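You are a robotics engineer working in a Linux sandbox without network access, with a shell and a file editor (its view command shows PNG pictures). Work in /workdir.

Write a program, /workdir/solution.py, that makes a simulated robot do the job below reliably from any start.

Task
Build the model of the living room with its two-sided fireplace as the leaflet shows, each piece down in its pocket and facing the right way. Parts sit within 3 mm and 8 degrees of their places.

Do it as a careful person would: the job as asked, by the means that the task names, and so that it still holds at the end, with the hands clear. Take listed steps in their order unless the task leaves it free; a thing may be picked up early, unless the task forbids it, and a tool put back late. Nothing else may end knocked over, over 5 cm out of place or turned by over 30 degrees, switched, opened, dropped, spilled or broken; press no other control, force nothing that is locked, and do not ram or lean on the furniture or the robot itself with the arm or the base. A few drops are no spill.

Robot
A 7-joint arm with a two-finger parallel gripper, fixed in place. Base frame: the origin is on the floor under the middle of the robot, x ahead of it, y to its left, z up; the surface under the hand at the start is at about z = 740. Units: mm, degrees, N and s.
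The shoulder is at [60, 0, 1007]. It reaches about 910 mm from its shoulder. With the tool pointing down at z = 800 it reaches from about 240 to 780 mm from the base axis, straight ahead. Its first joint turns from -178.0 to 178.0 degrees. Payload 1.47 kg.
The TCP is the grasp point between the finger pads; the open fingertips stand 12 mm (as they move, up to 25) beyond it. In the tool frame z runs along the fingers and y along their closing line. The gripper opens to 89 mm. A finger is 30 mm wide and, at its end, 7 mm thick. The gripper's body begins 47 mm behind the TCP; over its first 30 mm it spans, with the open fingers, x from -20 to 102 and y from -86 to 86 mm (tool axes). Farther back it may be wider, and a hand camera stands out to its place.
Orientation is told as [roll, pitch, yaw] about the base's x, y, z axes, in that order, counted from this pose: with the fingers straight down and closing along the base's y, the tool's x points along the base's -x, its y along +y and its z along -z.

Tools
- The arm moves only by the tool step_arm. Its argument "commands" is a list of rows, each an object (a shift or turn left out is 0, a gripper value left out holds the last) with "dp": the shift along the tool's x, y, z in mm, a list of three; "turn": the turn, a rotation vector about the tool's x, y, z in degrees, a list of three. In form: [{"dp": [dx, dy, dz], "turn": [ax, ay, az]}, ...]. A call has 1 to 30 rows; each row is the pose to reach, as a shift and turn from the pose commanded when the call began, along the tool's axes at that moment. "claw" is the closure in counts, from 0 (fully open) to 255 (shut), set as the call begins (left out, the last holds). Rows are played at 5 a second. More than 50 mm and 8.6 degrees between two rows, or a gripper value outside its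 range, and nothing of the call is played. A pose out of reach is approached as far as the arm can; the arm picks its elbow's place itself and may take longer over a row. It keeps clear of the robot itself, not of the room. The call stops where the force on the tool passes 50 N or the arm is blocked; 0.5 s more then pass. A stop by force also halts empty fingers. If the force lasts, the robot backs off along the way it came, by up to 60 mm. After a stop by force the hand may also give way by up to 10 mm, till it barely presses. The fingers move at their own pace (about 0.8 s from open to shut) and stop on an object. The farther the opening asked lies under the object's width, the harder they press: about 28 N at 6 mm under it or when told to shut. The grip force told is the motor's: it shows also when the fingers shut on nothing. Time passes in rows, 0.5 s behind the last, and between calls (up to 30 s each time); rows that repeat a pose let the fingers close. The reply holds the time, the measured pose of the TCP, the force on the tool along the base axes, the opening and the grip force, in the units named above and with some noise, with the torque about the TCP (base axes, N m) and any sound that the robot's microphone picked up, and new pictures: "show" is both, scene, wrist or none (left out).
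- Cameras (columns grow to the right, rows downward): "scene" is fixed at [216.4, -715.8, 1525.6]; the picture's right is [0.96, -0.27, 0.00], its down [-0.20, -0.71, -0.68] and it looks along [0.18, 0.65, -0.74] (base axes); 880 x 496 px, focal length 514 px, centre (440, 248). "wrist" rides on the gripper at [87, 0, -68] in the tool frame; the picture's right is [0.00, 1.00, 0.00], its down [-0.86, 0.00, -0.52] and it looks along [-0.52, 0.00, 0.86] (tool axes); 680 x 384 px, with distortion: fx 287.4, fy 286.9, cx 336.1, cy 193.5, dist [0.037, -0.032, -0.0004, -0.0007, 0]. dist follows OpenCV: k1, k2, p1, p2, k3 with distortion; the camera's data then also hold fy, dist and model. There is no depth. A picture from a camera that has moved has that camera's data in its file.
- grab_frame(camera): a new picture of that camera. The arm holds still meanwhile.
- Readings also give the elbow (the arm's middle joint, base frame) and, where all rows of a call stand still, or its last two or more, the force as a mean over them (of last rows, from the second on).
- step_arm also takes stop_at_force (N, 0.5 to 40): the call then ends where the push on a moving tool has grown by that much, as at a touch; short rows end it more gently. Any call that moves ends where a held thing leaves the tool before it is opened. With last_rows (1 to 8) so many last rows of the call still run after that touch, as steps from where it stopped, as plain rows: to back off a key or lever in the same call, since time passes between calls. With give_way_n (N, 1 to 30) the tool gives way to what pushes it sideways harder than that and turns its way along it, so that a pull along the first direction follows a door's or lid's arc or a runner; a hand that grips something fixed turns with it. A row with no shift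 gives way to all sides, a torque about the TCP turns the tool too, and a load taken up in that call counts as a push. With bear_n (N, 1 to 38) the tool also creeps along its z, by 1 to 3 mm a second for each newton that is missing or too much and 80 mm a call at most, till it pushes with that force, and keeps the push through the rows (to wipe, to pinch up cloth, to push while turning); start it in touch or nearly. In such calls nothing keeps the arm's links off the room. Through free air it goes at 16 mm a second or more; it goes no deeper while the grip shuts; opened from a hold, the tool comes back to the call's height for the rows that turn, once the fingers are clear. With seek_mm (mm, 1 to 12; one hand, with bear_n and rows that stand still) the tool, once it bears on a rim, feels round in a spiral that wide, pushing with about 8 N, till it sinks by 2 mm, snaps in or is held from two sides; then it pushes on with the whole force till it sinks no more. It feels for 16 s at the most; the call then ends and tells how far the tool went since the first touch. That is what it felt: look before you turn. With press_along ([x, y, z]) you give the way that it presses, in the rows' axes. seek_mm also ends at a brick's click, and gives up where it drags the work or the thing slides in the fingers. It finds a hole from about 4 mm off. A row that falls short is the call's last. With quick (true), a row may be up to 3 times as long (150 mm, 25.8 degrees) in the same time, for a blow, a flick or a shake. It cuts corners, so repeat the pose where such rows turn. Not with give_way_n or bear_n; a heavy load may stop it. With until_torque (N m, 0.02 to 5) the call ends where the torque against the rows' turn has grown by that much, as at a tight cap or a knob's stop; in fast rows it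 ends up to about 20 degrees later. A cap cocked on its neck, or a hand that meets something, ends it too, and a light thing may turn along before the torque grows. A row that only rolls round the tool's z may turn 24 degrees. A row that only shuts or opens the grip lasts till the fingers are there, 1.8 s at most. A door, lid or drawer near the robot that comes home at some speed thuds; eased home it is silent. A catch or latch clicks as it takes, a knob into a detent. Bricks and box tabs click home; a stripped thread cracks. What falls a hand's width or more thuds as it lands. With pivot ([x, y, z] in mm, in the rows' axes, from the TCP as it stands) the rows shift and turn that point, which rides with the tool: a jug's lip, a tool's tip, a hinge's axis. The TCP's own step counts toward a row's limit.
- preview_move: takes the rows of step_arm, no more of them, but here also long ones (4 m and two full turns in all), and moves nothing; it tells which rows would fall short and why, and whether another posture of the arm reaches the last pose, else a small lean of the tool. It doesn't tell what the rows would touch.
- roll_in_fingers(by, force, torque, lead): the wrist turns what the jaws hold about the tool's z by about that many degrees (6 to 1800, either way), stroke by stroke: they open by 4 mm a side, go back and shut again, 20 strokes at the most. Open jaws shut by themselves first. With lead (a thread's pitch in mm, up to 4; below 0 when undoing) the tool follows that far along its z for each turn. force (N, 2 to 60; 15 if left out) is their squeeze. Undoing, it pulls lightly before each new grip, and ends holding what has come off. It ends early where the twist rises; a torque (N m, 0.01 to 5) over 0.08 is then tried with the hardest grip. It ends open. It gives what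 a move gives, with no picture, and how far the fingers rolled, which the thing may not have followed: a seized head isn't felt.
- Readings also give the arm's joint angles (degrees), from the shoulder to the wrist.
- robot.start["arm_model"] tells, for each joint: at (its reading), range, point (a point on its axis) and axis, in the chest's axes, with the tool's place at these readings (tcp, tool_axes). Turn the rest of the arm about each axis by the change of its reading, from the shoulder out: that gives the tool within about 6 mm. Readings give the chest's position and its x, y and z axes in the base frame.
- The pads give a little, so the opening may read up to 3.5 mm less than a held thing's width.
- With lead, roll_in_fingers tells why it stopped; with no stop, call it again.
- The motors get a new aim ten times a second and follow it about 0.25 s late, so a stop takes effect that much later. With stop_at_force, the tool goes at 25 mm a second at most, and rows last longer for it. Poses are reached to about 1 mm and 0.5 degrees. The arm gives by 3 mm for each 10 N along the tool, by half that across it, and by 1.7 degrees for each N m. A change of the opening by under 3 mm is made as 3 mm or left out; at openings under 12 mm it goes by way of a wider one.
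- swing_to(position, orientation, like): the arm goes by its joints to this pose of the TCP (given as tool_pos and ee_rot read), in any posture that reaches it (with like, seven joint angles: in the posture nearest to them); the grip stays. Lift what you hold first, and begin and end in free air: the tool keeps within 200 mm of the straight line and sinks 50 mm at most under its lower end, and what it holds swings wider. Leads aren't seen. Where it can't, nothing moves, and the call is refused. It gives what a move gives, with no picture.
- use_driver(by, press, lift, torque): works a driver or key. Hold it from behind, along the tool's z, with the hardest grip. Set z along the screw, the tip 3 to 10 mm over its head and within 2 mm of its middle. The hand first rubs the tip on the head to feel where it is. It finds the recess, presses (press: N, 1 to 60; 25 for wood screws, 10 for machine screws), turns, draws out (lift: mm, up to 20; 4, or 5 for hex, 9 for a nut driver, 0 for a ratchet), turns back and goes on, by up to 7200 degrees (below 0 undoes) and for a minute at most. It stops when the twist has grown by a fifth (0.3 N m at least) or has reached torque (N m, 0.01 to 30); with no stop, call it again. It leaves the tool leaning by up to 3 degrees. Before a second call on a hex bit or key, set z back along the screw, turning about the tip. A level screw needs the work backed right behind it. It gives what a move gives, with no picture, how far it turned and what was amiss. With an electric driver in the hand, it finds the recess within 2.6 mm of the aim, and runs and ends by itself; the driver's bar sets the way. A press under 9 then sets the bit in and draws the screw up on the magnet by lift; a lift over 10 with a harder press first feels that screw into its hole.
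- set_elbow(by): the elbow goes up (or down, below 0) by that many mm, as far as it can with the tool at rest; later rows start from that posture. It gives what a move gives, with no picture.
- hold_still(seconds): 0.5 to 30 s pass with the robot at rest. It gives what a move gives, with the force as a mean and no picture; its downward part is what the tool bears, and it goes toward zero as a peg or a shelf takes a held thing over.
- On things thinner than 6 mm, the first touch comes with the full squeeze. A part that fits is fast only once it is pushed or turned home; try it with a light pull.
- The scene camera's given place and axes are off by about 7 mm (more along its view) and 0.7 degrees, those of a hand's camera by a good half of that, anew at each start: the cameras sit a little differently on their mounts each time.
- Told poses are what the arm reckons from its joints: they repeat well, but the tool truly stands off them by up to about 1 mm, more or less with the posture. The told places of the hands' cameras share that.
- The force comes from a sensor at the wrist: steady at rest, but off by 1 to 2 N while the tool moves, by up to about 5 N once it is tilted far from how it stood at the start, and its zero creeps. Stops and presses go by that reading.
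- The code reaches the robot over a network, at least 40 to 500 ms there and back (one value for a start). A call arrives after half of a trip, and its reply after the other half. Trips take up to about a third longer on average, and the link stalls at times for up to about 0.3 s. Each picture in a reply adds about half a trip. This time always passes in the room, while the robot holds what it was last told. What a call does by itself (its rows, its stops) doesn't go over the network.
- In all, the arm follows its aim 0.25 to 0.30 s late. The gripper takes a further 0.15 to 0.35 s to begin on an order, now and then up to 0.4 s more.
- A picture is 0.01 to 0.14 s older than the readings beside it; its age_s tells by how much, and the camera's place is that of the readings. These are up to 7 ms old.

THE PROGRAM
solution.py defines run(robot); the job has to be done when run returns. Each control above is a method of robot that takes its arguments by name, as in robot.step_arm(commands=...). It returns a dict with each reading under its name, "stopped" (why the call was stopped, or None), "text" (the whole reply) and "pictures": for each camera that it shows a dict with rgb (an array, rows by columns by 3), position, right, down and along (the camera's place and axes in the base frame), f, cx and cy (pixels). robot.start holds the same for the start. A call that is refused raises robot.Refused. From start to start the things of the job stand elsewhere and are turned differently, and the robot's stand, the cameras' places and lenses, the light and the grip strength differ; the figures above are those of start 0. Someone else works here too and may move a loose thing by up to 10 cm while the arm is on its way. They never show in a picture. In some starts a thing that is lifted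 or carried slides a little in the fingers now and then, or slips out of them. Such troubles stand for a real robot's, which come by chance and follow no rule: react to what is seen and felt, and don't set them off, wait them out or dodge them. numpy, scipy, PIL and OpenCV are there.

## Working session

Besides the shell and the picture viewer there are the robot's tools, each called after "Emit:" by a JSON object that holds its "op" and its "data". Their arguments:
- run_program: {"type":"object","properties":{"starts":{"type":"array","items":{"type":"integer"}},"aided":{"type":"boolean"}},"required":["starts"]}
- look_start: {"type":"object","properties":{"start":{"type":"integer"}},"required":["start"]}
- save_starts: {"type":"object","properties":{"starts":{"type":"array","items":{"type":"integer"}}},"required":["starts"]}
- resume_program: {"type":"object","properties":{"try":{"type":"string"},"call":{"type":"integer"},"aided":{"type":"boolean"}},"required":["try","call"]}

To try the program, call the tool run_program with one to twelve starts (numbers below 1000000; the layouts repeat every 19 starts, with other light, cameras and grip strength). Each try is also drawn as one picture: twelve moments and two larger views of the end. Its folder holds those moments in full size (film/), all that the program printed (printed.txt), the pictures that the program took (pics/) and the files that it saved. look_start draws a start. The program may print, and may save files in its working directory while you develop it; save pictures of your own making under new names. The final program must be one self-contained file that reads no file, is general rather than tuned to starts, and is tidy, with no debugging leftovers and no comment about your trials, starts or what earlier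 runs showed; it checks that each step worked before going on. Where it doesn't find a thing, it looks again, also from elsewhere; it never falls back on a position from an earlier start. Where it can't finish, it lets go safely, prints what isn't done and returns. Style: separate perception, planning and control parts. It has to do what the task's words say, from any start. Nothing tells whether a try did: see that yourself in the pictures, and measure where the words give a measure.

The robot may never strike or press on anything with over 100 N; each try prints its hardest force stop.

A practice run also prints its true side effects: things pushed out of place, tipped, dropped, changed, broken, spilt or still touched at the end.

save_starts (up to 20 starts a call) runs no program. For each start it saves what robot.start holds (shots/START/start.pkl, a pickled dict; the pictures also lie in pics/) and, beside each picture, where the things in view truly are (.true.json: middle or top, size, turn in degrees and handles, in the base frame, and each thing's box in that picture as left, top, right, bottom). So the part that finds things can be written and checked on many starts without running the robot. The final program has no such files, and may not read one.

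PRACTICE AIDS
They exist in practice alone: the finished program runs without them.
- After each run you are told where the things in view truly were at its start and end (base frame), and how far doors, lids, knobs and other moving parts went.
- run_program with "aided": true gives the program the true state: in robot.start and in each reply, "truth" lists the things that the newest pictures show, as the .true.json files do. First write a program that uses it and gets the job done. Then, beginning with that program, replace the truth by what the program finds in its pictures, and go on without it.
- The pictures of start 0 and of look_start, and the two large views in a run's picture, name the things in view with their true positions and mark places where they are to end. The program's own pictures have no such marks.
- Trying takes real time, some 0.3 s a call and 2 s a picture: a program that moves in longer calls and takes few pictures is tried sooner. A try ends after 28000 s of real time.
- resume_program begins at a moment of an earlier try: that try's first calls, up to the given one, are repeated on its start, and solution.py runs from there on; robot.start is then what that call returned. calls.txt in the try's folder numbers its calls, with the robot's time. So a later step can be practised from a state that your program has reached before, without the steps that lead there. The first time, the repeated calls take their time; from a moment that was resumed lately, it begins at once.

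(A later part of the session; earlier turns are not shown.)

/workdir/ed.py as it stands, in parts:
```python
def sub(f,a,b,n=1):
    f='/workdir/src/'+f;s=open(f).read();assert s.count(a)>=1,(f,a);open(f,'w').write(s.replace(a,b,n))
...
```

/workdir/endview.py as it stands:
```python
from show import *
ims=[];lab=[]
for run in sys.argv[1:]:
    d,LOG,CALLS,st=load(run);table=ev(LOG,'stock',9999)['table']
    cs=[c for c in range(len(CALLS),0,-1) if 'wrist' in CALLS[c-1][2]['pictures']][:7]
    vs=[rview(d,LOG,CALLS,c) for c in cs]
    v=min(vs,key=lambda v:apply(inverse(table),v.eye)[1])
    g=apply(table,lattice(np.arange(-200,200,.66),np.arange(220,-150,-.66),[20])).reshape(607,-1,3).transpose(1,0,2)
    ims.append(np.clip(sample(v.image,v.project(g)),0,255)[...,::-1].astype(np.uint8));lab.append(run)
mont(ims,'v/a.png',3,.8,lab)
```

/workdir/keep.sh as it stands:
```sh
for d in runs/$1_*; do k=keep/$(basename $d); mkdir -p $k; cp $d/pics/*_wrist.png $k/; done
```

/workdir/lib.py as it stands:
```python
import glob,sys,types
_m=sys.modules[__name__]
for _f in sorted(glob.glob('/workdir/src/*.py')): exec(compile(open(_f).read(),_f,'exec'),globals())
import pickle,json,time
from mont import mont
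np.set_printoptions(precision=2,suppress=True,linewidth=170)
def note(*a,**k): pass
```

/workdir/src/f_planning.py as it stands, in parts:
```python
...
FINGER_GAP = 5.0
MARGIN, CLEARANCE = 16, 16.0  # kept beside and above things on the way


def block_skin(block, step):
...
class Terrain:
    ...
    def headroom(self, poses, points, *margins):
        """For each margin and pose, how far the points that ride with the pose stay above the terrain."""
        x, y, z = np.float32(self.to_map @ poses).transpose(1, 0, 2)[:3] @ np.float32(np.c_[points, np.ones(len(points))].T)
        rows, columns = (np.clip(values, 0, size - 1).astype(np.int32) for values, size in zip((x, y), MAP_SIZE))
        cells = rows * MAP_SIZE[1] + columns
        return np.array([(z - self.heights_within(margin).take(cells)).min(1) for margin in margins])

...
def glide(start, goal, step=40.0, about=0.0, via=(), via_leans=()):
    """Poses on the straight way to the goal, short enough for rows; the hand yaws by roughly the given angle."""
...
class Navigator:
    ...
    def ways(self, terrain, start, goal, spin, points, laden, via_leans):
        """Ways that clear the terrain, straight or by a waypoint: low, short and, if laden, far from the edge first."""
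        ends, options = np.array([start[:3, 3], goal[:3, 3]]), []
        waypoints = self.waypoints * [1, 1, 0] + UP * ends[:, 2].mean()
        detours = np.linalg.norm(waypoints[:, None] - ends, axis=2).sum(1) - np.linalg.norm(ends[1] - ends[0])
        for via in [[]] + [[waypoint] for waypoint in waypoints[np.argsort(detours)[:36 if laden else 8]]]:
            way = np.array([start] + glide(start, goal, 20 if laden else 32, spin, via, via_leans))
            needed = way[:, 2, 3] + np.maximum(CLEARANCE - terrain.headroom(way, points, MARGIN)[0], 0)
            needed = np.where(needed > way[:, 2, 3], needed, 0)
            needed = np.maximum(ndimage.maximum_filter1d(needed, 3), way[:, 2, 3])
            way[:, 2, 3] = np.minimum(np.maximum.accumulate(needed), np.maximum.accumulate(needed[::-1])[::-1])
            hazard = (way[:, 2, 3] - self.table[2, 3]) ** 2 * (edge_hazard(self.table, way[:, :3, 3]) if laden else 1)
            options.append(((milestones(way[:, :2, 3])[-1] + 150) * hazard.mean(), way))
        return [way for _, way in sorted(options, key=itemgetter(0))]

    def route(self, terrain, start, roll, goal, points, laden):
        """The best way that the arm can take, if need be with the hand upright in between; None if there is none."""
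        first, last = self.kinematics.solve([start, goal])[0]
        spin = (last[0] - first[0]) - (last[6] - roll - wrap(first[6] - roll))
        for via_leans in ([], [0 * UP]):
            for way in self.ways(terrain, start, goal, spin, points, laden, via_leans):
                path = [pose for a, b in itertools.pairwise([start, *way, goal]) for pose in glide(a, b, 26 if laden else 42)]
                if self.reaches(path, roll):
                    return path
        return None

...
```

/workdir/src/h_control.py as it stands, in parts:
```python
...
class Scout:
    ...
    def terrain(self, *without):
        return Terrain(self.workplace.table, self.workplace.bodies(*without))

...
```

```bash
cd /workdir && export OMP_NUM_THREADS=1 OPENBLAS_NUM_THREADS=1; cat slides3.py; python3 slides3.py 025 026 027 2>&1 | tail -100
```

```text
from show import *
import lib,time
N=[]
Imprint.follow.__globals__['note']=lambda w,**k:N.append(k)
n=0;T=0
for f in sorted(glob.glob('runs/0*/log.pkl')):
    run=f.split('/')[1]
    if run[:3] not in sys.argv[1:] or not (glob.glob(f'keep/{run}') or glob.glob(f'runs/{run}/pics')): continue
    d,LOG,CALLS,st=load(run);I=None
    for e in LOG:
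        if e['what']=='closed': c=e;I=Imprint(SHAPES[c['kind']],c['seen'],rview(d,LOG,CALLS,c['call']),[])
        if e['what']=='held' and I:
            v=rview(d,LOG,CALLS,e['call']);t=time.time();s=I.follow(v);T+=time.time()-t;k=N[-1];n+=1
            if np.abs(k['by']).max()>.7: print(run[:3],run[9:],e['call'],c['kind'],f"{k['kept']:.2f} {k['slid']:.2f} {k['tipped']:.2f}",k['by'].round(1),'old',e['moved'][2].round(1) if 'moved' in e else '',flush=True)
print(n,T/n)
025 206 105 chimney 0.50 0.79 0.80 [-0. -0.  5.  0.  0.  0.] old 5.0
025 206 147 seat 0.34 0.65 0.79 [ 1.   0.1  3.7 -0.1 -3.8 -0.1] old 3.6
025 206 232 television 0.43 0.66 0.67 [-0.  -0.   3.2  0.  -0.   0. ] old 3.2
025 207 150 seat 0.36 0.85 0.86 [-0.   0.2  4.8  0.  -0.   0.1] old 4.8
025 207 163 media unit 0.44 0.93 0.93 [-0.   0.1  1.5 -0.  -0.   0. ] old 1.4
025 207 379 vase 0.17 0.78 0.78 [ 0.  -0.   3.7 -0.   0.  -0. ] old 3.7
025 207 405 lamp 0.50 0.84 0.85 [-0.  -0.1  1.4  0.1 -0.   0. ] old 1.4
025 208 290 plant 0.19 0.44 0.84 [ 0.1  0.4 -1.2  4.8 -0.  -0. ] old -1.1
025 208 338 plant 0.63 0.63 0.82 [ 0.2  0.1 -0.3  0.9 -1.6 -0. ] old -0.0
025 209 270 armchair 0.67 0.68 0.85 [ 0.5 -0.  -0.4 -0.  -3.5 -0. ] old 0.0
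025 210 225 armchair 0.34 0.85 0.85 [ 0.   0.   3.6 -0.   0.   0.1] old 3.6
026 212 35 hearth 0.13 0.90 0.94 [-0.   0.1  4.4  0.   0.1 -0.1] old 
026 212 314 vase 0.29 0.80 0.81 [ 0.  -0.1  3.3  0.   0.   0. ] old 
026 214 111 mantel 0.16 0.82 0.91 [-0.3 -0.   4.2 -0.   0.7  0.3] old 
026 214 193 coffee table 0.20 0.83 0.87 [ 0.  -0.   2.5 -0.  -0.   0.1] old 
026 214 238 armchair 0.28 0.73 0.78 [-0.  -0.   5.4  0.  -0.  -0.2] old 
026 215 128 chimney 0.39 0.84 0.85 [ 0.  -0.   3.7  0.   0.   0. ] old 
026 215 242 armchair 0.25 0.78 0.81 [ 0.   0.   5.3  0.   0.  -0. ] old 
026 215 272 ottoman 0.04 0.84 0.85 [-0.   0.  -3.2  0.  -0.  -0. ] old 
026 216 199 television 0.35 0.67 0.67 [ 0.   0.1  6.2  0.  -0.   0. ] old 
026 216 265 pedestal 0.19 0.71 0.73 [-0.  -0.  -4.2  0.   0.  -0. ] old 
026 217 273 armchair 0.35 0.81 0.83 [ 0.  -0.1  5.   0.  -0.  -0.2] old 
026 219 111 chimney 0.36 0.85 0.86 [-0.   0.1  4.9  0.   0.  -0.1] old 
026 219 249 armchair 0.38 0.80 0.81 [ 0.   0.   2.3  0.   0.  -0.1] old 
026 219 262 armchair 0.14 0.68 0.84 [-1.6  0.  25.2  0.  -1.6 -0.1] old 
026 219 341 lamp 0.34 0.85 0.85 [ 0.  -0.   4.4 -0.1  0.   0. ] old 
026 220 88 mantel 0.43 0.58 0.91 [ 0.6  0.1  1.7 -0.  -4.4  0. ] old 
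027 222 196 media unit 0.44 0.72 0.80 [ 0.   0.1  2.1 -0.  -0.  -0.1] old 
027 223 68 firebox 0.09 0.33 0.73 [ 0.3  0.1 22.6 -0.1 -9.2 -0.1] old 
027 223 180 seat 0.25 0.62 0.62 [ 0.   0.   4.9 -0.  -0.   0.2] old 
027 223 219 coffee table 0.59 0.86 0.88 [ 0.  -0.   7.3 -0.   0.   0.1] old 
027 223 363 lamp 0.59 0.83 0.83 [-0.  -0.   1.1  0.1  0.  -0. ] old 
027 225 139 corner 0.23 0.59 0.79 [-0.3  0.1  4.2  0.   3.3 -0.2] old 
027 225 209 television 0.25 0.35 0.36 [-0.   0.1 14.   0.   0.   0.1] old 
027 225 233 television 0.25 0.67 0.67 [ 0.  -0.  11.7 -0.   0.  -0. ] old 
027 225 321 ottoman 0.07 0.82 0.82 [-0.  -0.  -3.3 -0.  -0.   0. ] old 
027 225 334 pedestal 0.18 0.74 0.74 [-0.  -0.   3.8  0.   0.   0. ] old 
027 225 373 lamp 0.30 0.79 0.80 [ 0.  -0.   2.4  0.1  0.   0. ] old 
027 226 81 firebox 0.29 0.89 0.90 [-0.   0.   2.8  0.1 -0.  -0.2] old 
027 226 97 mantel 0.18 0.88 0.89 [-0.  -0.   2.8  0.  -0.   0. ] old 
027 226 286 ottoman 0.09 0.85 0.84 [-0.  -0.  -2.2  0.  -0.   0. ] old 
027 226 335 vase 0.44 0.77 0.78 [ 0.  -0.   0.9  0.   0.  -0.1] old 
027 226 348 vase 0.70 0.69 0.88 [ 0.6 -0.1 -2.  -0.1  6.5  0. ] old 
027 226 371 window 0.31 0.97 0.97 [-0.   0.1  6.3  0.2 -0.   0. ] old 
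027 227 117 chimney 0.29 0.83 0.87 [-0.  -0.   3.1  0.  -0.   0. ] old 
027 227 208 television 0.38 0.65 0.65 [-0.  -0.   5.4  0.  -0.  -0. ] old 
027 228 62 firebox 0.20 0.55 0.70 [ 0.8 -0.  11.2  0.  -1.  -0.3] old 
027 228 291 lamp 0.39 0.86 0.87 [ 0.   0.   1.9 -0.   0.   0. ] old 
027 231 66 firebox 0.39 0.88 0.88 [ 0.   0.   3.1  0.  -0.  -0. ] old 
027 231 178 television 0.11 0.39 0.85 [ 1.2 -0.   2.3  0.   2.3  0.2] old 
027 231 218 armchair 0.18 0.69 0.79 [-0.9 -0.1 14.3  0.   1.7 -0.3] old 
027 231 352 lamp 0.24 0.80 0.85 [-0.   0.2  6.2 -0.2 -0.   0. ] old 
027 231 387 seat 0.64 0.68 0.87 [-0.5  0.1  2.1 -0.1 -3.   0.2] old 
1265 0.3525887438431088
```

```bash
cd /workdir && cat dev/log.py; cat brief.py; cat build.py; ls runs | tail -40; df -h . | tail -1
```

```text
import pickle, traceback, time
LOG, CALLS = [], []
def note(what, **kw): LOG.append(dict(what=what, call=len(CALLS), cpu=time.process_time(), **kw))
class Proxy:
    def __init__(self, robot):
        self._r = robot; self.start = robot.start; self.Refused = robot.Refused
    def __getattr__(self, name):
        f = getattr(self._r, name)
        def g(**kw):
            t0=time.time()
            try: r = f(**kw)
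            except self.Refused as e: note('refused', kw=kw, why=str(e)); raise
            s = dict(r); s['wall']=(t0,time.time()); s['pictures'] = {c: {k: v for k, v in p.items() if k != 'rgb'} for c, p in (r.get('pictures') or {}).items()}
            CALLS.append((name, kw, s)); return r
        return g
_run = run
def run(robot):
    try: _run(Proxy(robot))
    except Exception: print(len(CALLS), ' '.join(l.strip() for l in traceback.format_exc().splitlines() if 'File' in l or l[0]!=' ')[-260:], CALLS[-1][2]['stopped'])
    finally: pickle.dump((LOG, CALLS, robot.start), open('log.pkl', 'wb'))
from show import *
for r in sys.argv[1:]:
    d,LOG,CALLS,st=load(r);print('==',r,len(CALLS));out=[];plain=0
    for e in LOG:
        w=e['what'];c=e['call']
        if w=='plan': out.append(f"[{c} {e['kind'][:7]}{'' if e['final'] else '>park'}"+(f" lean{e['lean']:.0f}" if e['lean']>20 else '')+']')
        if w=='setback' and c>20: out.append(f"\n  {c} SETBACK {e['why']}")
        if w=='candidate' and e['taken'] and c>40: out.append(f"FOUND({e['kind']} {e['credit']:.2f} tilt{angle_between(e['pose'][:3,2],UP):.0f} {apply(inverse(ev(LOG,'stock',c)['table']),apply(e['pose'],SHAPES[e['kind']].middle)).round()})")
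        if w=='searched' and e['missing']: out.append(f"MISSING {e['missing']}")
        if w=='seated' and e['amount']>30 and (e['seated']<.33 or e['displaced']): out.append(f"UNSEATED?({c} {e['kind']} n{e['views']} a{e['amount']:.0f} s{e['seated']:.2f} f{e['free']:.2f} r{e['raised']:.1f} {e['off'].round(1)})")
        if w=='gone' and e['amount']>20 and e['credit']<.28: out.append(f"GONE?({c} {e['kind']} a{e['amount']:.0f} {e['credit']:.2f})")
        if w=='sight' and e['credit']<.3: out.append(f"SIGHT({c} {e['credit']:.2f})")
        if w=='held' and np.abs(e['by']).max()>.8 and 'tipped' in e: out.append(f"SLID({c} {e['kept']:.2f}>{e['slid']:.2f}>{e['tipped']:.2f} {e['by'][[0,2,3,4]].round(1)})")
        if w=='insert' and e['left']>1.4: out.append(f"LEFT({c} {e['left']:.1f})")
    print(' '.join(out))
import glob,sys
s=''.join(open(f).read() for f in sorted(glob.glob('/workdir/src/*.py')))
if len(sys.argv)==1: s=''.join(l for l in s.splitlines(True) if '# DEBUG' not in l)
for f in sys.argv[1:]: s+='\n\n'+open(f).read()
open('/workdir/solution.py','w').write(s.rstrip()+'\n')
023_start115
023_start116
023_start117
023_start118
024_start102
024_start107
024_start109
024_start110
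024_start112
024_start115
025_start201
025_start202
025_start203
025_start204
025_start205
025_start206
025_start207
025_start208
025_start209
025_start210
026_start211
026_start212
026_start213
026_start214
026_start215
026_start216
026_start217
026_start218
026_start219
026_start220
027_start221
027_start222
027_start223
027_start224
027_start225
027_start226
027_start227
027_start228
027_start229
027_start231
/dev/vda        252G   14G   68G  18% /
```

```bash
cd /workdir && export OMP_NUM_THREADS=1 OPENBLAS_NUM_THREADS=1; cp -r src src_v5; python3 - <<'E'
from ed import *
sub('f_planning.py',"MARGIN, CLEARANCE = 16, 16.0  # kept beside and above things on the way\n","MARGIN, CLEARANCE = 16, 16.0  # kept beside and above things on the way\nSLIDE_ROOM = 10.0  # kept on top of that under a piece, which may slide down in the fingers\n")
sub('f_planning.py',"np.maximum(CLEARANCE - terrain.headroom(way, points, MARGIN)[0], 0)","np.maximum(CLEARANCE + laden * SLIDE_ROOM - terrain.headroom(way, points, MARGIN)[0], 0)")
sub('f_planning.py',"glide(a, b, 26 if laden else 42)","glide(a, b, 22 if laden else 42)")
E
python3 build.py && python3 unused.py; python3 build.py dev/log.py; python3 show.py 027_start223 138 146 | cut -c1-220
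```

```text
def run
2249 lines; >120: 42 >130: 0 max 126
[]
138 sight cpu=48.06 kind=seat moved=[-0.04 -0.17  0.02 -0.01 -0.   -0.21] credit=0.71
138 gone cpu=48.07 kind=media unit amount=0.00 credit=0.00 support=0.00 at=[596.4  217.73 758.54]
138 gone cpu=48.07 kind=coffee table amount=76.41 credit=0.79 support=0.85 at=[514.79 260.66 757.57]
138 gone cpu=48.09 kind=ottoman amount=38.92 credit=0.68 support=0.90 at=[377.53 154.6  758.15]
138 gone cpu=48.09 kind=seat amount=0.00 credit=0.00 support=0.00 at=[576.57 307.73 766.52]
138 gone cpu=48.09 kind=plant amount=0.00 credit=0.00 support=0.00 at=[609.26 128.34 773.06]
138 gone cpu=48.10 kind=armchair amount=141.05 credit=0.63 support=0.76 at=[441.04 303.93 771.57]
138 gone cpu=48.11 kind=ottoman amount=0.00 credit=0.00 support=0.00 at=[ 288.31 -328.71  758.15]
138 gone cpu=48.11 kind=lamp amount=0.00 credit=0.00 support=0.00 at=[ 324.92 -538.49  777.57]
138 gone cpu=48.11 kind=pedestal amount=0.00 credit=0.00 support=0.00 at=[ 379.21 -478.84  765.57]
138 gone cpu=48.12 kind=window amount=0.00 credit=0.00 support=0.00 at=[ 542.61 -371.05  783.61]
138 gone cpu=48.12 kind=armchair amount=0.00 credit=0.00 support=0.00 at=[ 297.32 -472.92  771.55]
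138 gone cpu=48.12 kind=television amount=0.00 credit=0.00 support=0.00 at=[ 506.43 -552.62  763.02]
138 gone cpu=48.12 kind=vase amount=0.00 credit=0.00 support=0.00 at=[ 303.23 -401.08  759.59]
140 sight cpu=48.16 kind=seat moved=[-0.04  0.09  0.16 -0.02  0.    0.25] credit=0.54
142 closed cpu=48.19 kind=seat width=42.00 want=42.00 off=[-0.61  0.07  0.08 -0.49 -0.19 -0.1 ] marks=137
```

Emit:
{"op": "run_program", "data": {"starts": [301,302,303,304,305,306,307,308,309,310]}}

```text
start 301: the program ran to its end; ended at 1046 s after 328 calls; force stops 0; side effects: none; picture: runs/028_start301/film.png
truly, at the start (base frame, mm): model hearth middle [429.0, 299.0, 753.0], turned 4.0 degrees; model log fire middle [373.0, 343.0, 760.0], turned -138.0 degrees; model firebox middle [506.0, -240.0, 776.0], turned 4.0 degrees; model mantel middle [427.0, -253.0, 750.0], turned 8.0 degrees; model chimney middle [597.0, -359.0, 768.0], turned 10.0 degrees; model sofa corner middle [264.0, 419.0, 766.0], turned -85.0 degrees; model sofa seat middle [265.0, 344.0, 766.0], turned -91.0 degrees; model sofa seat middle [348.0, 272.0, 766.0], turned -92.0 degrees; model coffee table middle [425.0, 414.0, 757.0], turned -2.0 degrees; model media unit middle [505.0, 367.0, 758.0], turned 65.0 degrees; model television middle [534.0, -326.0, 767.0], turned -116.0 degrees; model ottoman middle [292.0, 269.0, 758.0], turned 108.0 degrees; model ottoman middle [348.0, -248.0, 758.0], turned -83.0 degrees; model armchair middle [360.0, 432.0, 771.0], turned -34.0 degrees; model armchair middle [349.0, -407.0, 771.0], turned -90.0 degrees; model pedestal table middle [438.0, -338.0, 765.0], turned -83.0 degrees
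truly, at the end (base frame, mm): model hearth middle [447.0, 0.0, 763.0], turned -83.0 degrees; model log fire middle [447.0, 0.0, 782.0], turned -83.0 degrees; model firebox middle [447.0, 0.0, 798.0], turned -83.0 degrees; model mantel middle [447.0, 0.0, 818.0], turned 96.0 degrees; model chimney middle [448.0, 0.0, 846.0], turned 97.0 degrees; model sofa corner middle [336.0, 152.0, 776.0], turned -83.0 degrees; model sofa seat middle [382.0, 157.0, 776.0], turned -173.0 degrees; model sofa seat middle [341.0, 105.0, 776.0], turned -84.0 degrees; model coffee table middle [425.0, 90.0, 767.0], turned 96.0 degrees; model media unit middle [530.0, 134.0, 768.0], turned 97.0 degrees; model television middle [530.0, 134.0, 799.0], turned -83.0 degrees; model ottoman middle [373.0, -65.0, 768.0], turned -41.0 degrees; model ottoman middle [495.0, -51.0, 768.0], turned -127.0 degrees; model armchair middle [501.0, -107.0, 781.0], turned 7.0 degrees; model armchair middle [380.0, -121.0, 781.0], turned 7.0 degrees; model pedestal table middle [441.0, -108.0, 775.0], turned -10.0 degrees
fire: the piece is not where it was; looking again
The model is built.

start 302: the program ran to its end; ended at 1112 s after 348 calls; force stops 0; side effects: none; picture: runs/028_start302/film.png
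truly, at the start (base frame, mm): model hearth middle [487.0, 172.0, 753.0], turned 6.0 degrees; model log fire middle [380.0, 207.0, 760.0], turned 173.0 degrees; model firebox middle [537.0, -310.0, 774.0], turned 4.0 degrees; model mantel middle [418.0, -352.0, 750.0], turned 178.0 degrees; model chimney middle [602.0, -480.0, 768.0], turned 7.0 degrees; model sofa corner middle [320.0, 286.0, 766.0], turned -83.0 degrees; model sofa seat middle [317.0, 179.0, 766.0], turned -158.0 degrees; model sofa seat middle [407.0, 143.0, 766.0], turned -90.0 degrees; model coffee table middle [480.0, 287.0, 757.0], turned 0.0 degrees; model media unit middle [557.0, 271.0, 758.0], turned -84.0 degrees; model television middle [524.0, -427.0, 767.0], turned -145.0 degrees; model ottoman middle [326.0, 115.0, 758.0], turned -20.0 degrees; model ottoman middle [351.0, -376.0, 758.0], turned -152.0 degrees; model armchair middle [419.0, 293.0, 771.0], turned 33.0 degrees; model armchair middle [387.0, -482.0, 771.0], turned -26.0 degrees; model pedestal table middle [400.0, -564.0, 760.0], turned 4.0 degrees
truly, at the end (base frame, mm): model hearth middle [474.0, -125.0, 763.0], turned -86.0 degrees; model log fire middle [475.0, -125.0, 782.0], turned 93.0 degrees; model firebox middle [474.0, -125.0, 798.0], turned -87.0 degrees; model mantel middle [474.0, -125.0, 818.0], turned -86.0 degrees; model chimney middle [474.0, -125.0, 846.0], turned 94.0 degrees; model sofa corner middle [370.0, 32.0, 776.0], turned -86.0 degrees; model sofa seat middle [374.0, -15.0, 776.0], turned -87.0 degrees; model sofa seat middle [418.0, 35.0, 776.0], turned -177.0 degrees; model coffee table middle [456.0, -34.0, 767.0], turned 94.0 degrees; model media unit middle [564.0, 5.0, 768.0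], turned 94.0 degrees; model television middle [564.0, 5.0, 799.0], turned -86.0 degrees; model ottoman middle [398.0, -187.0, 768.0], turned 176.0 degrees; model armchair middle [402.0, -243.0, 781.0], turned 4.0 degrees; model armchair middle [523.0, -235.0, 781.0], turned 4.0 degrees; model pedestal table middle [462.0, -232.0, 775.0], turned 42.0 degrees; model vase middle [462.0, -232.0, 805.0], turned -6.0 degrees
The model is built.

start 303: the program ran to its end; ended at 1096 s after 375 calls; force stops 0; side effects: none; picture: runs/028_start303/film.png
truly, at the start (base frame, mm): model hearth middle [350.0, 485.0, 753.0], turned 41.0 degrees; model log fire middle [262.0, 496.0, 760.0], turned -79.0 degrees; model firebox middle [718.0, 64.0, 776.0], turned -59.0 degrees; model mantel middle [624.0, 33.0, 750.0], turned 40.0 degrees; model chimney middle [825.0, 31.0, 768.0], turned 42.0 degrees; model sofa corner middle [147.0, 482.0, 766.0], turned -48.0 degrees; model sofa seat middle [197.0, 439.0, 766.0], turned 79.0 degrees; model sofa seat middle [284.0, 407.0, 766.0], turned -137.0 degrees; model coffee table middle [266.0, 578.0, 757.0], turned -79.0 degrees; model media unit middle [349.0, 607.0, 758.0], turned -49.0 degrees; model television middle [665.0, -204.0, 762.0], turned 60.0 degrees; model ottoman middle [241.0, 365.0, 758.0], turned -51.0 degrees; model ottoman middle [570.0, -33.0, 758.0], turned -110.0 degrees; model armchair middle [207.0, 531.0, 771.0], turned -46.0 degrees; model armchair middle [641.0, -96.0, 771.0], turned 101.0 degrees; model pedestal table middle [678.0, -34.0, 765.0], turned -51.0 degrees
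truly, at the end (base frame, mm): model hearth middle [511.0, 227.0, 763.0], turned -50.0 degrees; model log fire middle [512.0, 227.0, 782.0], turned -50.0 degrees; model firebox middle [512.0, 228.0, 798.0], turned -50.0 degrees; model mantel middle [511.0, 228.0, 818.0], turned -50.0 degrees; model chimney middle [512.0, 228.0, 846.0], turned -50.0 degrees; model sofa corner middle [335.0, 293.0, 776.0], turned -51.0 degrees; model sofa seat middle [365.0, 257.0, 776.0], turned -50.0 degrees; model sofa seat middle [371.0, 323.0, 776.0], turned -140.0 degrees; model coffee table middle [444.0, 290.0, 767.0], turned -50.0 degrees; model media unit middle [508.0, 385.0, 768.0], turned -50.0 degrees; model television middle [508.0, 385.0, 799.0], turned -50.0 degrees; model ottoman middle [486.0, 132.0, 768.0], turned 126.0 degrees; model armchair middle [522.0, 90.0, 781.0], turned 40.0 degrees; model armchair middle [615.0, 168.0, 781.0], turned 40.0 degrees; model pedestal table middle [565.0, 134.0, 775.0], turned 39.0 degrees; model vase middle [564.0, 134.0, 805.0], turned -34.0 degrees
hearth: the fingers did not close on the piece; looking again
mantel: the piece slipped in the fingers or out of them; looking again
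corner: the piece slipped in the fingers or out of them; looking again
The model is built.

start 304: the program ran to its end; ended at 1029 s after 367 calls; force stops 0; side effects: none; picture: runs/028_start304/film.png
truly, at the start (base frame, mm): model hearth middle [451.0, 312.0, 753.0], turned 2.0 degrees; model log fire middle [369.0, 361.0, 760.0], turned -86.0 degrees; model firebox middle [500.0, -229.0, 776.0], turned -2.0 degrees; model mantel middle [420.0, -233.0, 750.0], turned 2.0 degrees; model chimney middle [578.0, -357.0, 768.0], turned 4.0 degrees; model sofa corner middle [291.0, 436.0, 766.0], turned -87.0 degrees; model sofa seat middle [289.0, 361.0, 766.0], turned -93.0 degrees; model sofa seat middle [358.0, 289.0, 766.0], turned 134.0 degrees; model coffee table middle [423.0, 443.0, 757.0], turned -174.0 degrees; model media unit middle [511.0, 392.0, 758.0], turned -97.0 degrees; model television middle [476.0, -364.0, 767.0], turned 125.0 degrees; model ottoman middle [292.0, 286.0, 758.0], turned -90.0 degrees; model ottoman middle [325.0, -336.0, 758.0], turned -115.0 degrees; model armchair middle [369.0, 436.0, 771.0], turned -85.0 degrees; model armchair middle [409.0, -321.0, 771.0], turned -83.0 degrees; model pedestal table middle [405.0, -429.0, 760.0], turned -32.0 degrees
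truly, at the end (base frame, mm): model hearth middle [453.0, 6.0, 763.0], turned -87.0 degrees; model log fire middle [453.0, 5.0, 782.0], turned -87.0 degrees; model firebox middle [453.0, 5.0, 798.0], turned 93.0 degrees; model mantel middle [454.0, 5.0, 818.0], turned 93.0 degrees; model chimney middle [454.0, 6.0, 846.0], turned 93.0 degrees; model sofa corner middle [352.0, 164.0, 776.0], turned -87.0 degrees; model sofa seat middle [399.0, 166.0, 776.0], turned -177.0 degrees; model sofa seat middle [355.0, 117.0, 776.0], turned -87.0 degrees; model coffee table middle [436.0, 97.0, 767.0], turned -87.0 degrees; model media unit middle [545.0, 134.0, 768.0], turned -87.0 degrees; model television middle [545.0, 134.0, 799.0], turned -86.0 degrees; model ottoman middle [498.0, -48.0, 768.0], turned 132.0 degrees; model ottoman middle [377.0, -55.0, 768.0], turned -148.0 degrees; model armchair middle [502.0, -104.0, 781.0], turned 3.0 degrees; model armchair middle [380.0, -111.0, 781.0], turned 3.0 degrees; model pedestal table middle [441.0, -101.0, 775.0], turned 59.0 degrees
fire: the piece is not where it was; looking again
corner: the piece slipped in the fingers or out of them; looking again
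The model is built.

start 305: the program ran to its end; ended at 1196 s after 396 calls; force stops 0; side effects: none; picture: runs/028_start305/film.png
truly, at the start (base frame, mm): model hearth middle [267.0, 572.0, 753.0], turned 47.0 degrees; model log fire middle [136.0, 709.0, 755.0], turned 171.0 degrees; model firebox middle [638.0, 196.0, 776.0], turned 42.0 degrees; model mantel middle [582.0, 138.0, 750.0], turned 46.0 degrees; model chimney middle [783.0, 157.0, 768.0], turned 48.0 degrees; model sofa corner middle [65.0, 547.0, 766.0], turned -42.0 degrees; model sofa seat middle [124.0, 482.0, 766.0], turned -171.0 degrees; model sofa seat middle [235.0, 490.0, 766.0], turned -147.0 degrees; model coffee table middle [186.0, 653.0, 757.0], turned 41.0 degrees; model media unit middle [254.0, 693.0, 758.0], turned -43.0 degrees; model television middle [708.0, 107.0, 767.0], turned 53.0 degrees; model ottoman middle [171.0, 441.0, 758.0], turned -45.0 degrees; model ottoman middle [746.0, 28.0, 753.0], turned 10.0 degrees; model armchair middle [121.0, 602.0, 771.0], turned -40.0 degrees; model armchair middle [620.0, -11.0, 771.0], turned 39.0 degrees; model pedestal table middle [643.0, 77.0, 765.0], turned -45.0 degrees
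truly, at the end (base frame, mm): model hearth middle [452.0, 339.0, 763.0], turned -45.0 degrees; model log fire middle [452.0, 339.0, 782.0], turned 135.0 degrees; model firebox middle [452.0, 340.0, 798.0], turned -45.0 degrees; model mantel middle [452.0, 340.0, 818.0], turned 135.0 degrees; model chimney middle [452.0, 339.0, 846.0], turned 135.0 degrees; model sofa corner middle [271.0, 390.0, 776.0], turned -46.0 degrees; model sofa seat middle [304.0, 356.0, 776.0], turned -45.0 degrees; model sofa seat middle [305.0, 423.0, 776.0], turned -135.0 degrees; model coffee table middle [379.0, 396.0, 767.0], turned 135.0 degrees; model media unit middle [435.0, 496.0, 768.0], turned 135.0 degrees; model television middle [436.0, 496.0, 799.0], turned -45.0 degrees; model ottoman middle [522.0, 329.0, 768.0], turned -158.0 degrees; model ottoman middle [435.0, 243.0, 768.0], turned -28.0 degrees; model armchair middle [475.0, 203.0, 781.0], turned 45.0 degrees; model armchair middle [562.0, 289.0, 781.0], turned 45.0 degrees; model pedestal table middle [514.0, 251.0, 775.0], turned 16.0 degrees
armchair: the piece slipped in the fingers or out of them; looking again
lamp: the piece slipped in the fingers or out of them; looking again
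The model is built.

start 306: the program ran to its end; ended at 1498 s after 458 calls; force stops 0; side effects: none; picture: runs/028_start306/film.png
truly, at the start (base frame, mm): model hearth middle [209.0, 593.0, 753.0], turned 48.0 degrees; model log fire middle [48.0, 700.0, 755.0], turned 119.0 degrees; model firebox middle [588.0, 225.0, 776.0], turned 43.0 degrees; model mantel middle [557.0, 154.0, 750.0], turned -166.0 degrees; model chimney middle [734.0, 189.0, 768.0], turned 49.0 degrees; model sofa corner middle [8.0, 565.0, 766.0], turned -41.0 degrees; model sofa seat middle [102.0, 531.0, 766.0], turned 49.0 degrees; model sofa seat middle [170.0, 518.0, 766.0], turned -48.0 degrees; model coffee table middle [126.0, 673.0, 757.0], turned 42.0 degrees; model media unit middle [194.0, 714.0, 758.0], turned -42.0 degrees; model television middle [610.0, -30.0, 762.0], turned -135.0 degrees; model ottoman middle [116.0, 461.0, 758.0], turned -44.0 degrees; model ottoman middle [511.0, 85.0, 758.0], turned 144.0 degrees; model armchair middle [62.0, 621.0, 771.0], turned -39.0 degrees; model armchair middle [571.0, 40.0, 771.0], turned -72.0 degrees; model pedestal table middle [677.0, 153.0, 765.0], turned -93.0 degrees
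truly, at the end (base frame, mm): model hearth middle [399.0, 366.0, 763.0], turned -44.0 degrees; model log fire middle [398.0, 366.0, 782.0], turned 136.0 degrees; model firebox middle [399.0, 366.0, 798.0], turned 136.0 degrees; model mantel middle [398.0, 366.0, 818.0], turned -44.0 degrees; model chimney middle [399.0, 365.0, 846.0], turned 136.0 degrees; model sofa corner middle [217.0, 411.0, 776.0], turned -44.0 degrees; model sofa seat middle [251.0, 378.0, 776.0], turned -44.0 degrees; model sofa seat middle [250.0, 445.0, 776.0], turned -134.0 degrees; model coffee table middle [325.0, 420.0, 767.0], turned 136.0 degrees; model media unit middle [379.0, 522.0, 768.0], turned -44.0 degrees; model television middle [379.0, 521.0, 799.0], turned -44.0 degrees; model ottoman middle [385.0, 268.0, 768.0], turned 26.0 degrees; model ottoman middle [469.0, 356.0, 768.0], turned 103.0 degrees; model armchair middle [425.0, 229.0, 781.0], turned 46.0 degrees; model armchair middle [510.0, 317.0, 781.0], turned 46.0 degrees; model pedestal table middle [464.0, 277.0, 775.0], turned -78.0 degrees
media unit: the fingers met something; looking again
armchair: the piece slipped in the fingers or out of them; looking again
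ottoman: the piece slipped in the fingers or out of them; looking again
ottoman: the piece slipped in the fingers or out of them; looking again
The model is built.

start 307: the program ran to its end; ended at 1021 s after 351 calls; force stops 0; side effects: none; picture: runs/028_start307/film.png
truly, at the start (base frame, mm): model hearth middle [272.0, 580.0, 753.0], turned 50.0 degrees; model log fire middle [194.0, 579.0, 760.0], turned 125.0 degrees; model firebox middle [627.0, 171.0, 776.0], turned -145.0 degrees; model mantel middle [757.0, 187.0, 750.0], turned -114.0 degrees; model chimney middle [840.0, 235.0, 768.0], turned 56.0 degrees; model sofa corner middle [72.0, 545.0, 766.0], turned -39.0 degrees; model sofa seat middle [126.0, 493.0, 766.0], turned -45.0 degrees; model sofa seat middle [221.0, 514.0, 766.0], turned 41.0 degrees; model coffee table middle [205.0, 667.0, 757.0], turned 134.0 degrees; model media unit middle [252.0, 700.0, 758.0], turned -40.0 degrees; model television middle [880.0, 178.0, 764.0], turned 73.0 degrees; model ottoman middle [183.0, 444.0, 758.0], turned -42.0 degrees; model ottoman middle [676.0, 225.0, 758.0], turned 36.0 degrees; model armchair middle [124.0, 603.0, 771.0], turned -37.0 degrees; model armchair middle [690.0, 34.0, 771.0], turned 139.0 degrees; model pedestal table middle [713.0, 137.0, 765.0], turned -37.0 degrees
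truly, at the end (base frame, mm): model hearth middle [491.0, 376.0, 763.0], turned -39.0 degrees; model log fire middle [491.0, 376.0, 782.0], turned 141.0 degrees; model firebox middle [492.0, 375.0, 798.0], turned 140.0 degrees; model mantel middle [491.0, 375.0, 818.0], turned -40.0 degrees; model chimney middle [491.0, 376.0, 846.0], turned -39.0 degrees; model sofa corner middle [306.0, 407.0, 776.0], turned -40.0 degrees; model sofa seat middle [335.0, 443.0, 776.0], turned -130.0 degrees; model sofa seat middle [342.0, 377.0, 776.0], turned -39.0 degrees; model coffee table middle [412.0, 424.0, 767.0], turned 141.0 degrees; model media unit middle [458.0, 529.0, 768.0], turned -39.0 degrees; model television middle [457.0, 529.0, 799.0], turned -39.0 degrees; model ottoman middle [484.0, 277.0, 768.0], turned 65.0 degrees; model ottoman middle [561.0, 372.0, 768.0], turned -5.0 degrees; model armchair middle [528.0, 242.0, 781.0], turned 50.0 degrees; model armchair middle [605.0, 337.0, 781.0], turned 51.0 degrees; model pedestal table middle [562.0, 293.0, 775.0], turned -13.0 degrees
The model is built.

start 308: the program ran to its end; ended at 902 s after 323 calls; force stops 0; side effects: none; picture: runs/028_start308/film.png
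truly, at the start (base frame, mm): model hearth middle [206.0, 608.0, 753.0], turned 48.0 degrees; model log fire middle [86.0, 577.0, 760.0], turned 8.0 degrees; model firebox middle [604.0, 206.0, 776.0], turned -48.0 degrees; model mantel middle [531.0, 181.0, 750.0], turned 47.0 degrees; model chimney middle [731.0, 204.0, 768.0], turned 49.0 degrees; model sofa corner middle [5.0, 579.0, 766.0], turned -41.0 degrees; model sofa seat middle [58.0, 526.0, 766.0], turned -47.0 degrees; model sofa seat middle [166.0, 532.0, 766.0], turned -48.0 degrees; model coffee table middle [109.0, 701.0, 757.0], turned -134.0 degrees; model media unit middle [-41.0, 621.0, 753.0], turned 45.0 degrees; model television middle [569.0, 262.0, 767.0], turned 136.0 degrees; model ottoman middle [113.0, 508.0, 758.0], turned -138.0 degrees; model ottoman middle [495.0, 115.0, 758.0], turned -118.0 degrees; model armchair middle [59.0, 635.0, 771.0], turned -39.0 degrees; model armchair middle [569.0, 47.0, 771.0], turned 169.0 degrees; model pedestal table middle [629.0, 0.0, 760.0], turned 134.0 degrees
truly, at the end (base frame, mm): model hearth middle [396.0, 380.0, 763.0], turned -44.0 degrees; model log fire middle [396.0, 380.0, 782.0], turned -44.0 degrees; model firebox middle [396.0, 381.0, 798.0], turned 136.0 degrees; model mantel middle [396.0, 381.0, 818.0], turned 136.0 degrees; model chimney middle [396.0, 381.0, 846.0], turned 135.0 degrees; model sofa corner middle [214.0, 426.0, 776.0], turned -44.0 degrees; model sofa seat middle [247.0, 460.0, 776.0], turned -134.0 degrees; model sofa seat middle [248.0, 394.0, 776.0], turned -44.0 degrees; model coffee table middle [322.0, 434.0, 767.0], turned -44.0 degrees; model media unit middle [376.0, 535.0, 768.0], turned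 136.0 degrees; model television middle [376.0, 535.0, 799.0], turned -44.0 degrees; model ottoman middle [382.0, 282.0, 768.0], turned 6.0 degrees; model armchair middle [422.0, 244.0, 781.0], turned 46.0 degrees; model armchair middle [507.0, 332.0, 781.0], turned 46.0 degrees; model pedestal table middle [461.0, 292.0, 775.0], turned 156.0 degrees; model vase middle [461.0, 292.0, 805.0], turned 145.0 degrees
The model is built.

start 309: the program ran to its end; ended at 922 s after 326 calls; force stops 0; side effects: none; picture: runs/028_start309/film.png
truly, at the start (base frame, mm): model hearth middle [308.0, 490.0, 753.0], turned 46.0 degrees; model log fire middle [215.0, 469.0, 760.0], turned -42.0 degrees; model firebox middle [661.0, 41.0, 776.0], turned -51.0 degrees; model mantel middle [582.0, 26.0, 750.0], turned 41.0 degrees; model chimney middle [783.0, 29.0, 768.0], turned 43.0 degrees; model sofa corner middle [107.0, 467.0, 766.0], turned -43.0 degrees; model sofa seat middle [174.0, 399.0, 766.0], turned -122.0 degrees; model sofa seat middle [267.0, 416.0, 766.0], turned -50.0 degrees; model coffee table middle [228.0, 547.0, 757.0], turned 63.0 degrees; model media unit middle [296.0, 611.0, 758.0], turned -44.0 degrees; model television middle [733.0, 91.0, 767.0], turned 130.0 degrees; model ottoman middle [212.0, 360.0, 758.0], turned -46.0 degrees; model ottoman middle [730.0, -8.0, 758.0], turned 41.0 degrees; model armchair middle [162.0, 522.0, 771.0], turned -41.0 degrees; model armchair middle [525.0, -32.0, 771.0], turned 128.0 degrees; model pedestal table middle [756.0, -83.0, 760.0], turned 75.0 degrees
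truly, at the end (base frame, mm): model hearth middle [480.0, 244.0, 763.0], turned -50.0 degrees; model log fire middle [481.0, 243.0, 782.0], turned -50.0 degrees; model firebox middle [481.0, 244.0, 798.0], turned -50.0 degrees; model mantel middle [481.0, 244.0, 818.0], turned 129.0 degrees; model chimney middle [480.0, 244.0, 846.0], turned -51.0 degrees; model sofa corner middle [304.0, 309.0, 776.0], turned -51.0 degrees; model sofa seat middle [335.0, 273.0, 776.0], turned -50.0 degrees; model sofa seat middle [340.0, 339.0, 776.0], turned -140.0 degrees; model coffee table middle [413.0, 307.0, 767.0], turned 130.0 degrees; model media unit middle [476.0, 402.0, 768.0], turned 130.0 degrees; model television middle [476.0, 402.0, 799.0], turned -50.0 degrees; model ottoman middle [456.0, 149.0, 768.0], turned 122.0 degrees; model ottoman middle [548.0, 227.0, 768.0], turned 40.0 degrees; model armchair middle [585.0, 185.0, 781.0], turned 41.0 degrees; model armchair middle [491.0, 106.0, 781.0], turned 40.0 degrees; model pedestal table middle [535.0, 150.0, 775.0], turned 163.0 degrees
media unit: the piece slipped in the fingers or out of them; looking again
The model is built.

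start 310: the program ran to its end; ended at 1316 s after 395 calls; force stops 0; side effects: none; picture: runs/028_start310/film.png
truly, at the start (base frame, mm): model hearth middle [175.0, 611.0, 753.0], turned 51.0 degrees; model log fire middle [-35.0, 574.0, 760.0], turned -107.0 degrees; model firebox middle [573.0, 265.0, 776.0], turned 46.0 degrees; model mantel middle [523.0, 203.0, 750.0], turned 50.0 degrees; model chimney middle [713.0, 241.0, 768.0], turned -109.0 degrees; model sofa corner middle [-73.0, 632.0, 761.0], turned 51.0 degrees; model sofa seat middle [29.0, 544.0, 766.0], turned -138.0 degrees; model sofa seat middle [139.0, 533.0, 766.0], turned -45.0 degrees; model coffee table middle [87.0, 686.0, 757.0], turned 45.0 degrees; model media unit middle [152.0, 731.0, 758.0], turned -39.0 degrees; model television middle [756.0, 181.0, 762.0], turned -123.0 degrees; model ottoman middle [89.0, 474.0, 758.0], turned -41.0 degrees; model ottoman middle [447.0, 166.0, 758.0], turned -145.0 degrees; model armchair middle [50.0, 629.0, 771.0], turned -124.0 degrees; model armchair middle [562.0, 75.0, 771.0], turned -23.0 degrees; model pedestal table middle [600.0, 175.0, 765.0], turned 157.0 degrees
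truly, at the end (base frame, mm): model hearth middle [377.0, 395.0, 763.0], turned -40.0 degrees; model log fire middle [377.0, 395.0, 782.0], turned 140.0 degrees; model firebox middle [377.0, 395.0, 798.0], turned 140.0 degrees; model mantel middle [377.0, 395.0, 818.0], turned 139.0 degrees; model chimney middle [377.0, 395.0, 846.0], turned -40.0 degrees; model sofa corner middle [193.0, 430.0, 776.0], turned -40.0 degrees; model sofa seat middle [224.0, 466.0, 776.0], turned -131.0 degrees; model sofa seat middle [228.0, 400.0, 776.0], turned -40.0 degrees; model coffee table middle [300.0, 445.0, 767.0], turned 139.0 degrees; model media unit middle [348.0, 548.0, 768.0], turned -41.0 degrees; model television middle [347.0, 548.0, 799.0], turned -40.0 degrees; model ottoman middle [447.0, 389.0, 768.0], turned -157.0 degrees; model ottoman middle [368.0, 296.0, 768.0], turned 8.0 degrees; model armchair middle [491.0, 352.0, 781.0], turned 50.0 degrees; model armchair middle [411.0, 260.0, 781.0], turned 49.0 degrees; model pedestal table middle [446.0, 311.0, 775.0], turned 176.0 degrees
coffee table: the piece is not where it was; looking again
coffee table: the piece slipped in the fingers or out of them; looking again
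television: the piece slipped in the fingers or out of them; looking again
The model is built.
```

```bash
cd /workdir && export OMP_NUM_THREADS=1 OPENBLAS_NUM_THREADS=1; sh keep.sh 028; python3 brief.py 028_start303 028_start306 028_start310 028_start301; python3 endview.py $(for i in 301 302 303 304 305 306 307 308 309 310; do echo 028_start$i; done)
```

```text
== 028_start303 375
[29 hearth] SIGHT(33 0.11) 
  38 SETBACK hearth: the fingers did not close on the piece FOUND(hearth 0.88 tilt0 [-308.   54.   13.]) [45 hearth] [57 fire] [71 firebox] [86 mantel] 
  96 SETBACK mantel: the piece slipped in the fingers or out of them FOUND(mantel 0.82 tilt0 [130.  -8.  25.]) [103 mantel] [113 chimney] [126 corner] 
  136 SETBACK corner: the piece slipped in the fingers or out of them FOUND(corner 0.74 tilt0 [-403. -116.   26.]) [143 corner] [155 seat] SLID(161 0.33>0.86>0.86 [-0.   4.   0.1  0. ]) [170 seat] SLID(179 0.34>0.67>0.71 [ 0.   5.  -0.1  0. ]) [187 media u] [200 coffee ] [215 televis] [230 armchai] [245 armchai] [262 ottoman] [277 ottoman] SLID(285 0.18>0.86>0.89 [ 0.   6.5  0.  -0. ]) [295 pedesta] [306 vase] [322 window] LEFT(333 4.9) [340 lamp] SLID(348 0.52>0.78>0.82 [ 0.   1.2 -0.2  0. ]) [353 plant]
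== 028_start306 458
[29 hearth] [41 fire] [60 firebox] [77 mantel] [90 chimney] [105 corner] [121 seat] [136 seat] [149 media u] 
  154 SETBACK media unit: the fingers met something FOUND(media unit 0.85 tilt0 [-329.   72.   18.]) [162 media u] [175 coffee ] LEFT(189 4.1) SLID(191 0.16>0.68>0.86 [-1.3  3.9 -0.   3.6]) [195 televis] SLID(203 0.43>0.73>0.73 [ 0.   5.6  0.  -0. ]) [207 armchai] 
  218 SETBACK armchair: the piece slipped in the fingers or out of them FOUND(armchair 0.81 tilt79 [118. 113.  38.]) [225 armchai>park] SLID(232 0.39>0.60>0.86 [-0.3  4.6  0.1 -2.3]) [237 armchai] [251 armchai>park lean45] SLID(258 0.36>0.44>0.85 [ 2.4 -0.2  0.   0.4]) [264 armchai] SLID(274 0.19>0.86>0.95 [ 0.   2.2 -0.   0. ]) [280 ottoman] 
  291 SETBACK ottoman: the piece slipped in the fingers or out of them FOUND(ottoman 0.78 tilt90 [-184.  -28.   13.]) [298 ottoman] [313 ottoman>park] [327 ottoman>park lean30] 
  336 SETBACK ottoman: the piece slipped in the fingers or out of them FOUND(ottoman 0.84 tilt89 [-421.  -12.   18.]) [343 ottoman>park] [354 ottoman>park lean30] SIGHT(358 0.29) [367 ottoman] [379 pedesta] SLID(386 0.18>0.76>0.79 [-0.  -1.9 -0.   0. ]) [390 vase] [403 window] [417 lamp] [436 plant] SLID(443 0.51>0.55>0.83 [ 0.7 -1.1  2.1 -0.5])
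== 028_start310 395
[27 hearth] [43 fire] [56 firebox] SIGHT(59 0.26) LEFT(70 3.1) LEFT(75 3.0) [83 mantel] [100 chimney] [114 corner] [125 seat] [136 seat] [149 media u] [161 coffee ] SIGHT(164 0.01) 
  166 SETBACK coffee table: the piece is not where it was FOUND(coffee table 0.76 tilt0 [-307.   33.   17.]) [173 coffee ] 
  185 SETBACK coffee table: the piece slipped in the fingers or out of them FOUND(coffee table 0.74 tilt0 [-70.   5.  32.]) [192 coffee ] [203 televis] 
  214 SETBACK television: the piece slipped in the fingers or out of them FOUND(television 0.70 tilt97 [396.  78.  11.]) [221 window>park] [234 televis>park lean52] SLID(242 0.15>0.63>0.92 [-1.8  3.9  0.1 -1.3]) [249 televis] [262 armchai] [277 armchai] SIGHT(280 0.30) [289 ottoman] [307 ottoman] SLID(313 0.14>0.76>0.76 [-0.  -1.4 -0.  -0. ]) [322 pedesta] [334 vase] [348 window] [364 lamp] [375 plant]
== 028_start301 328
[28 hearth] [47 fire] SIGHT(50 0.00) 
  52 SETBACK fire: the piece is not where it was FOUND(fire 0.70 tilt0 [-288.    1.   20.]) [59 fire] [73 firebox] [87 mantel] [97 chimney] [108 corner] [124 seat] [136 seat] [150 media u] [164 coffee ] [180 televis] [197 armchai] [214 armchai] [232 ottoman] [243 ottoman] [260 pedesta] [270 vase] [280 window] [296 lamp] [308 plant]
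```

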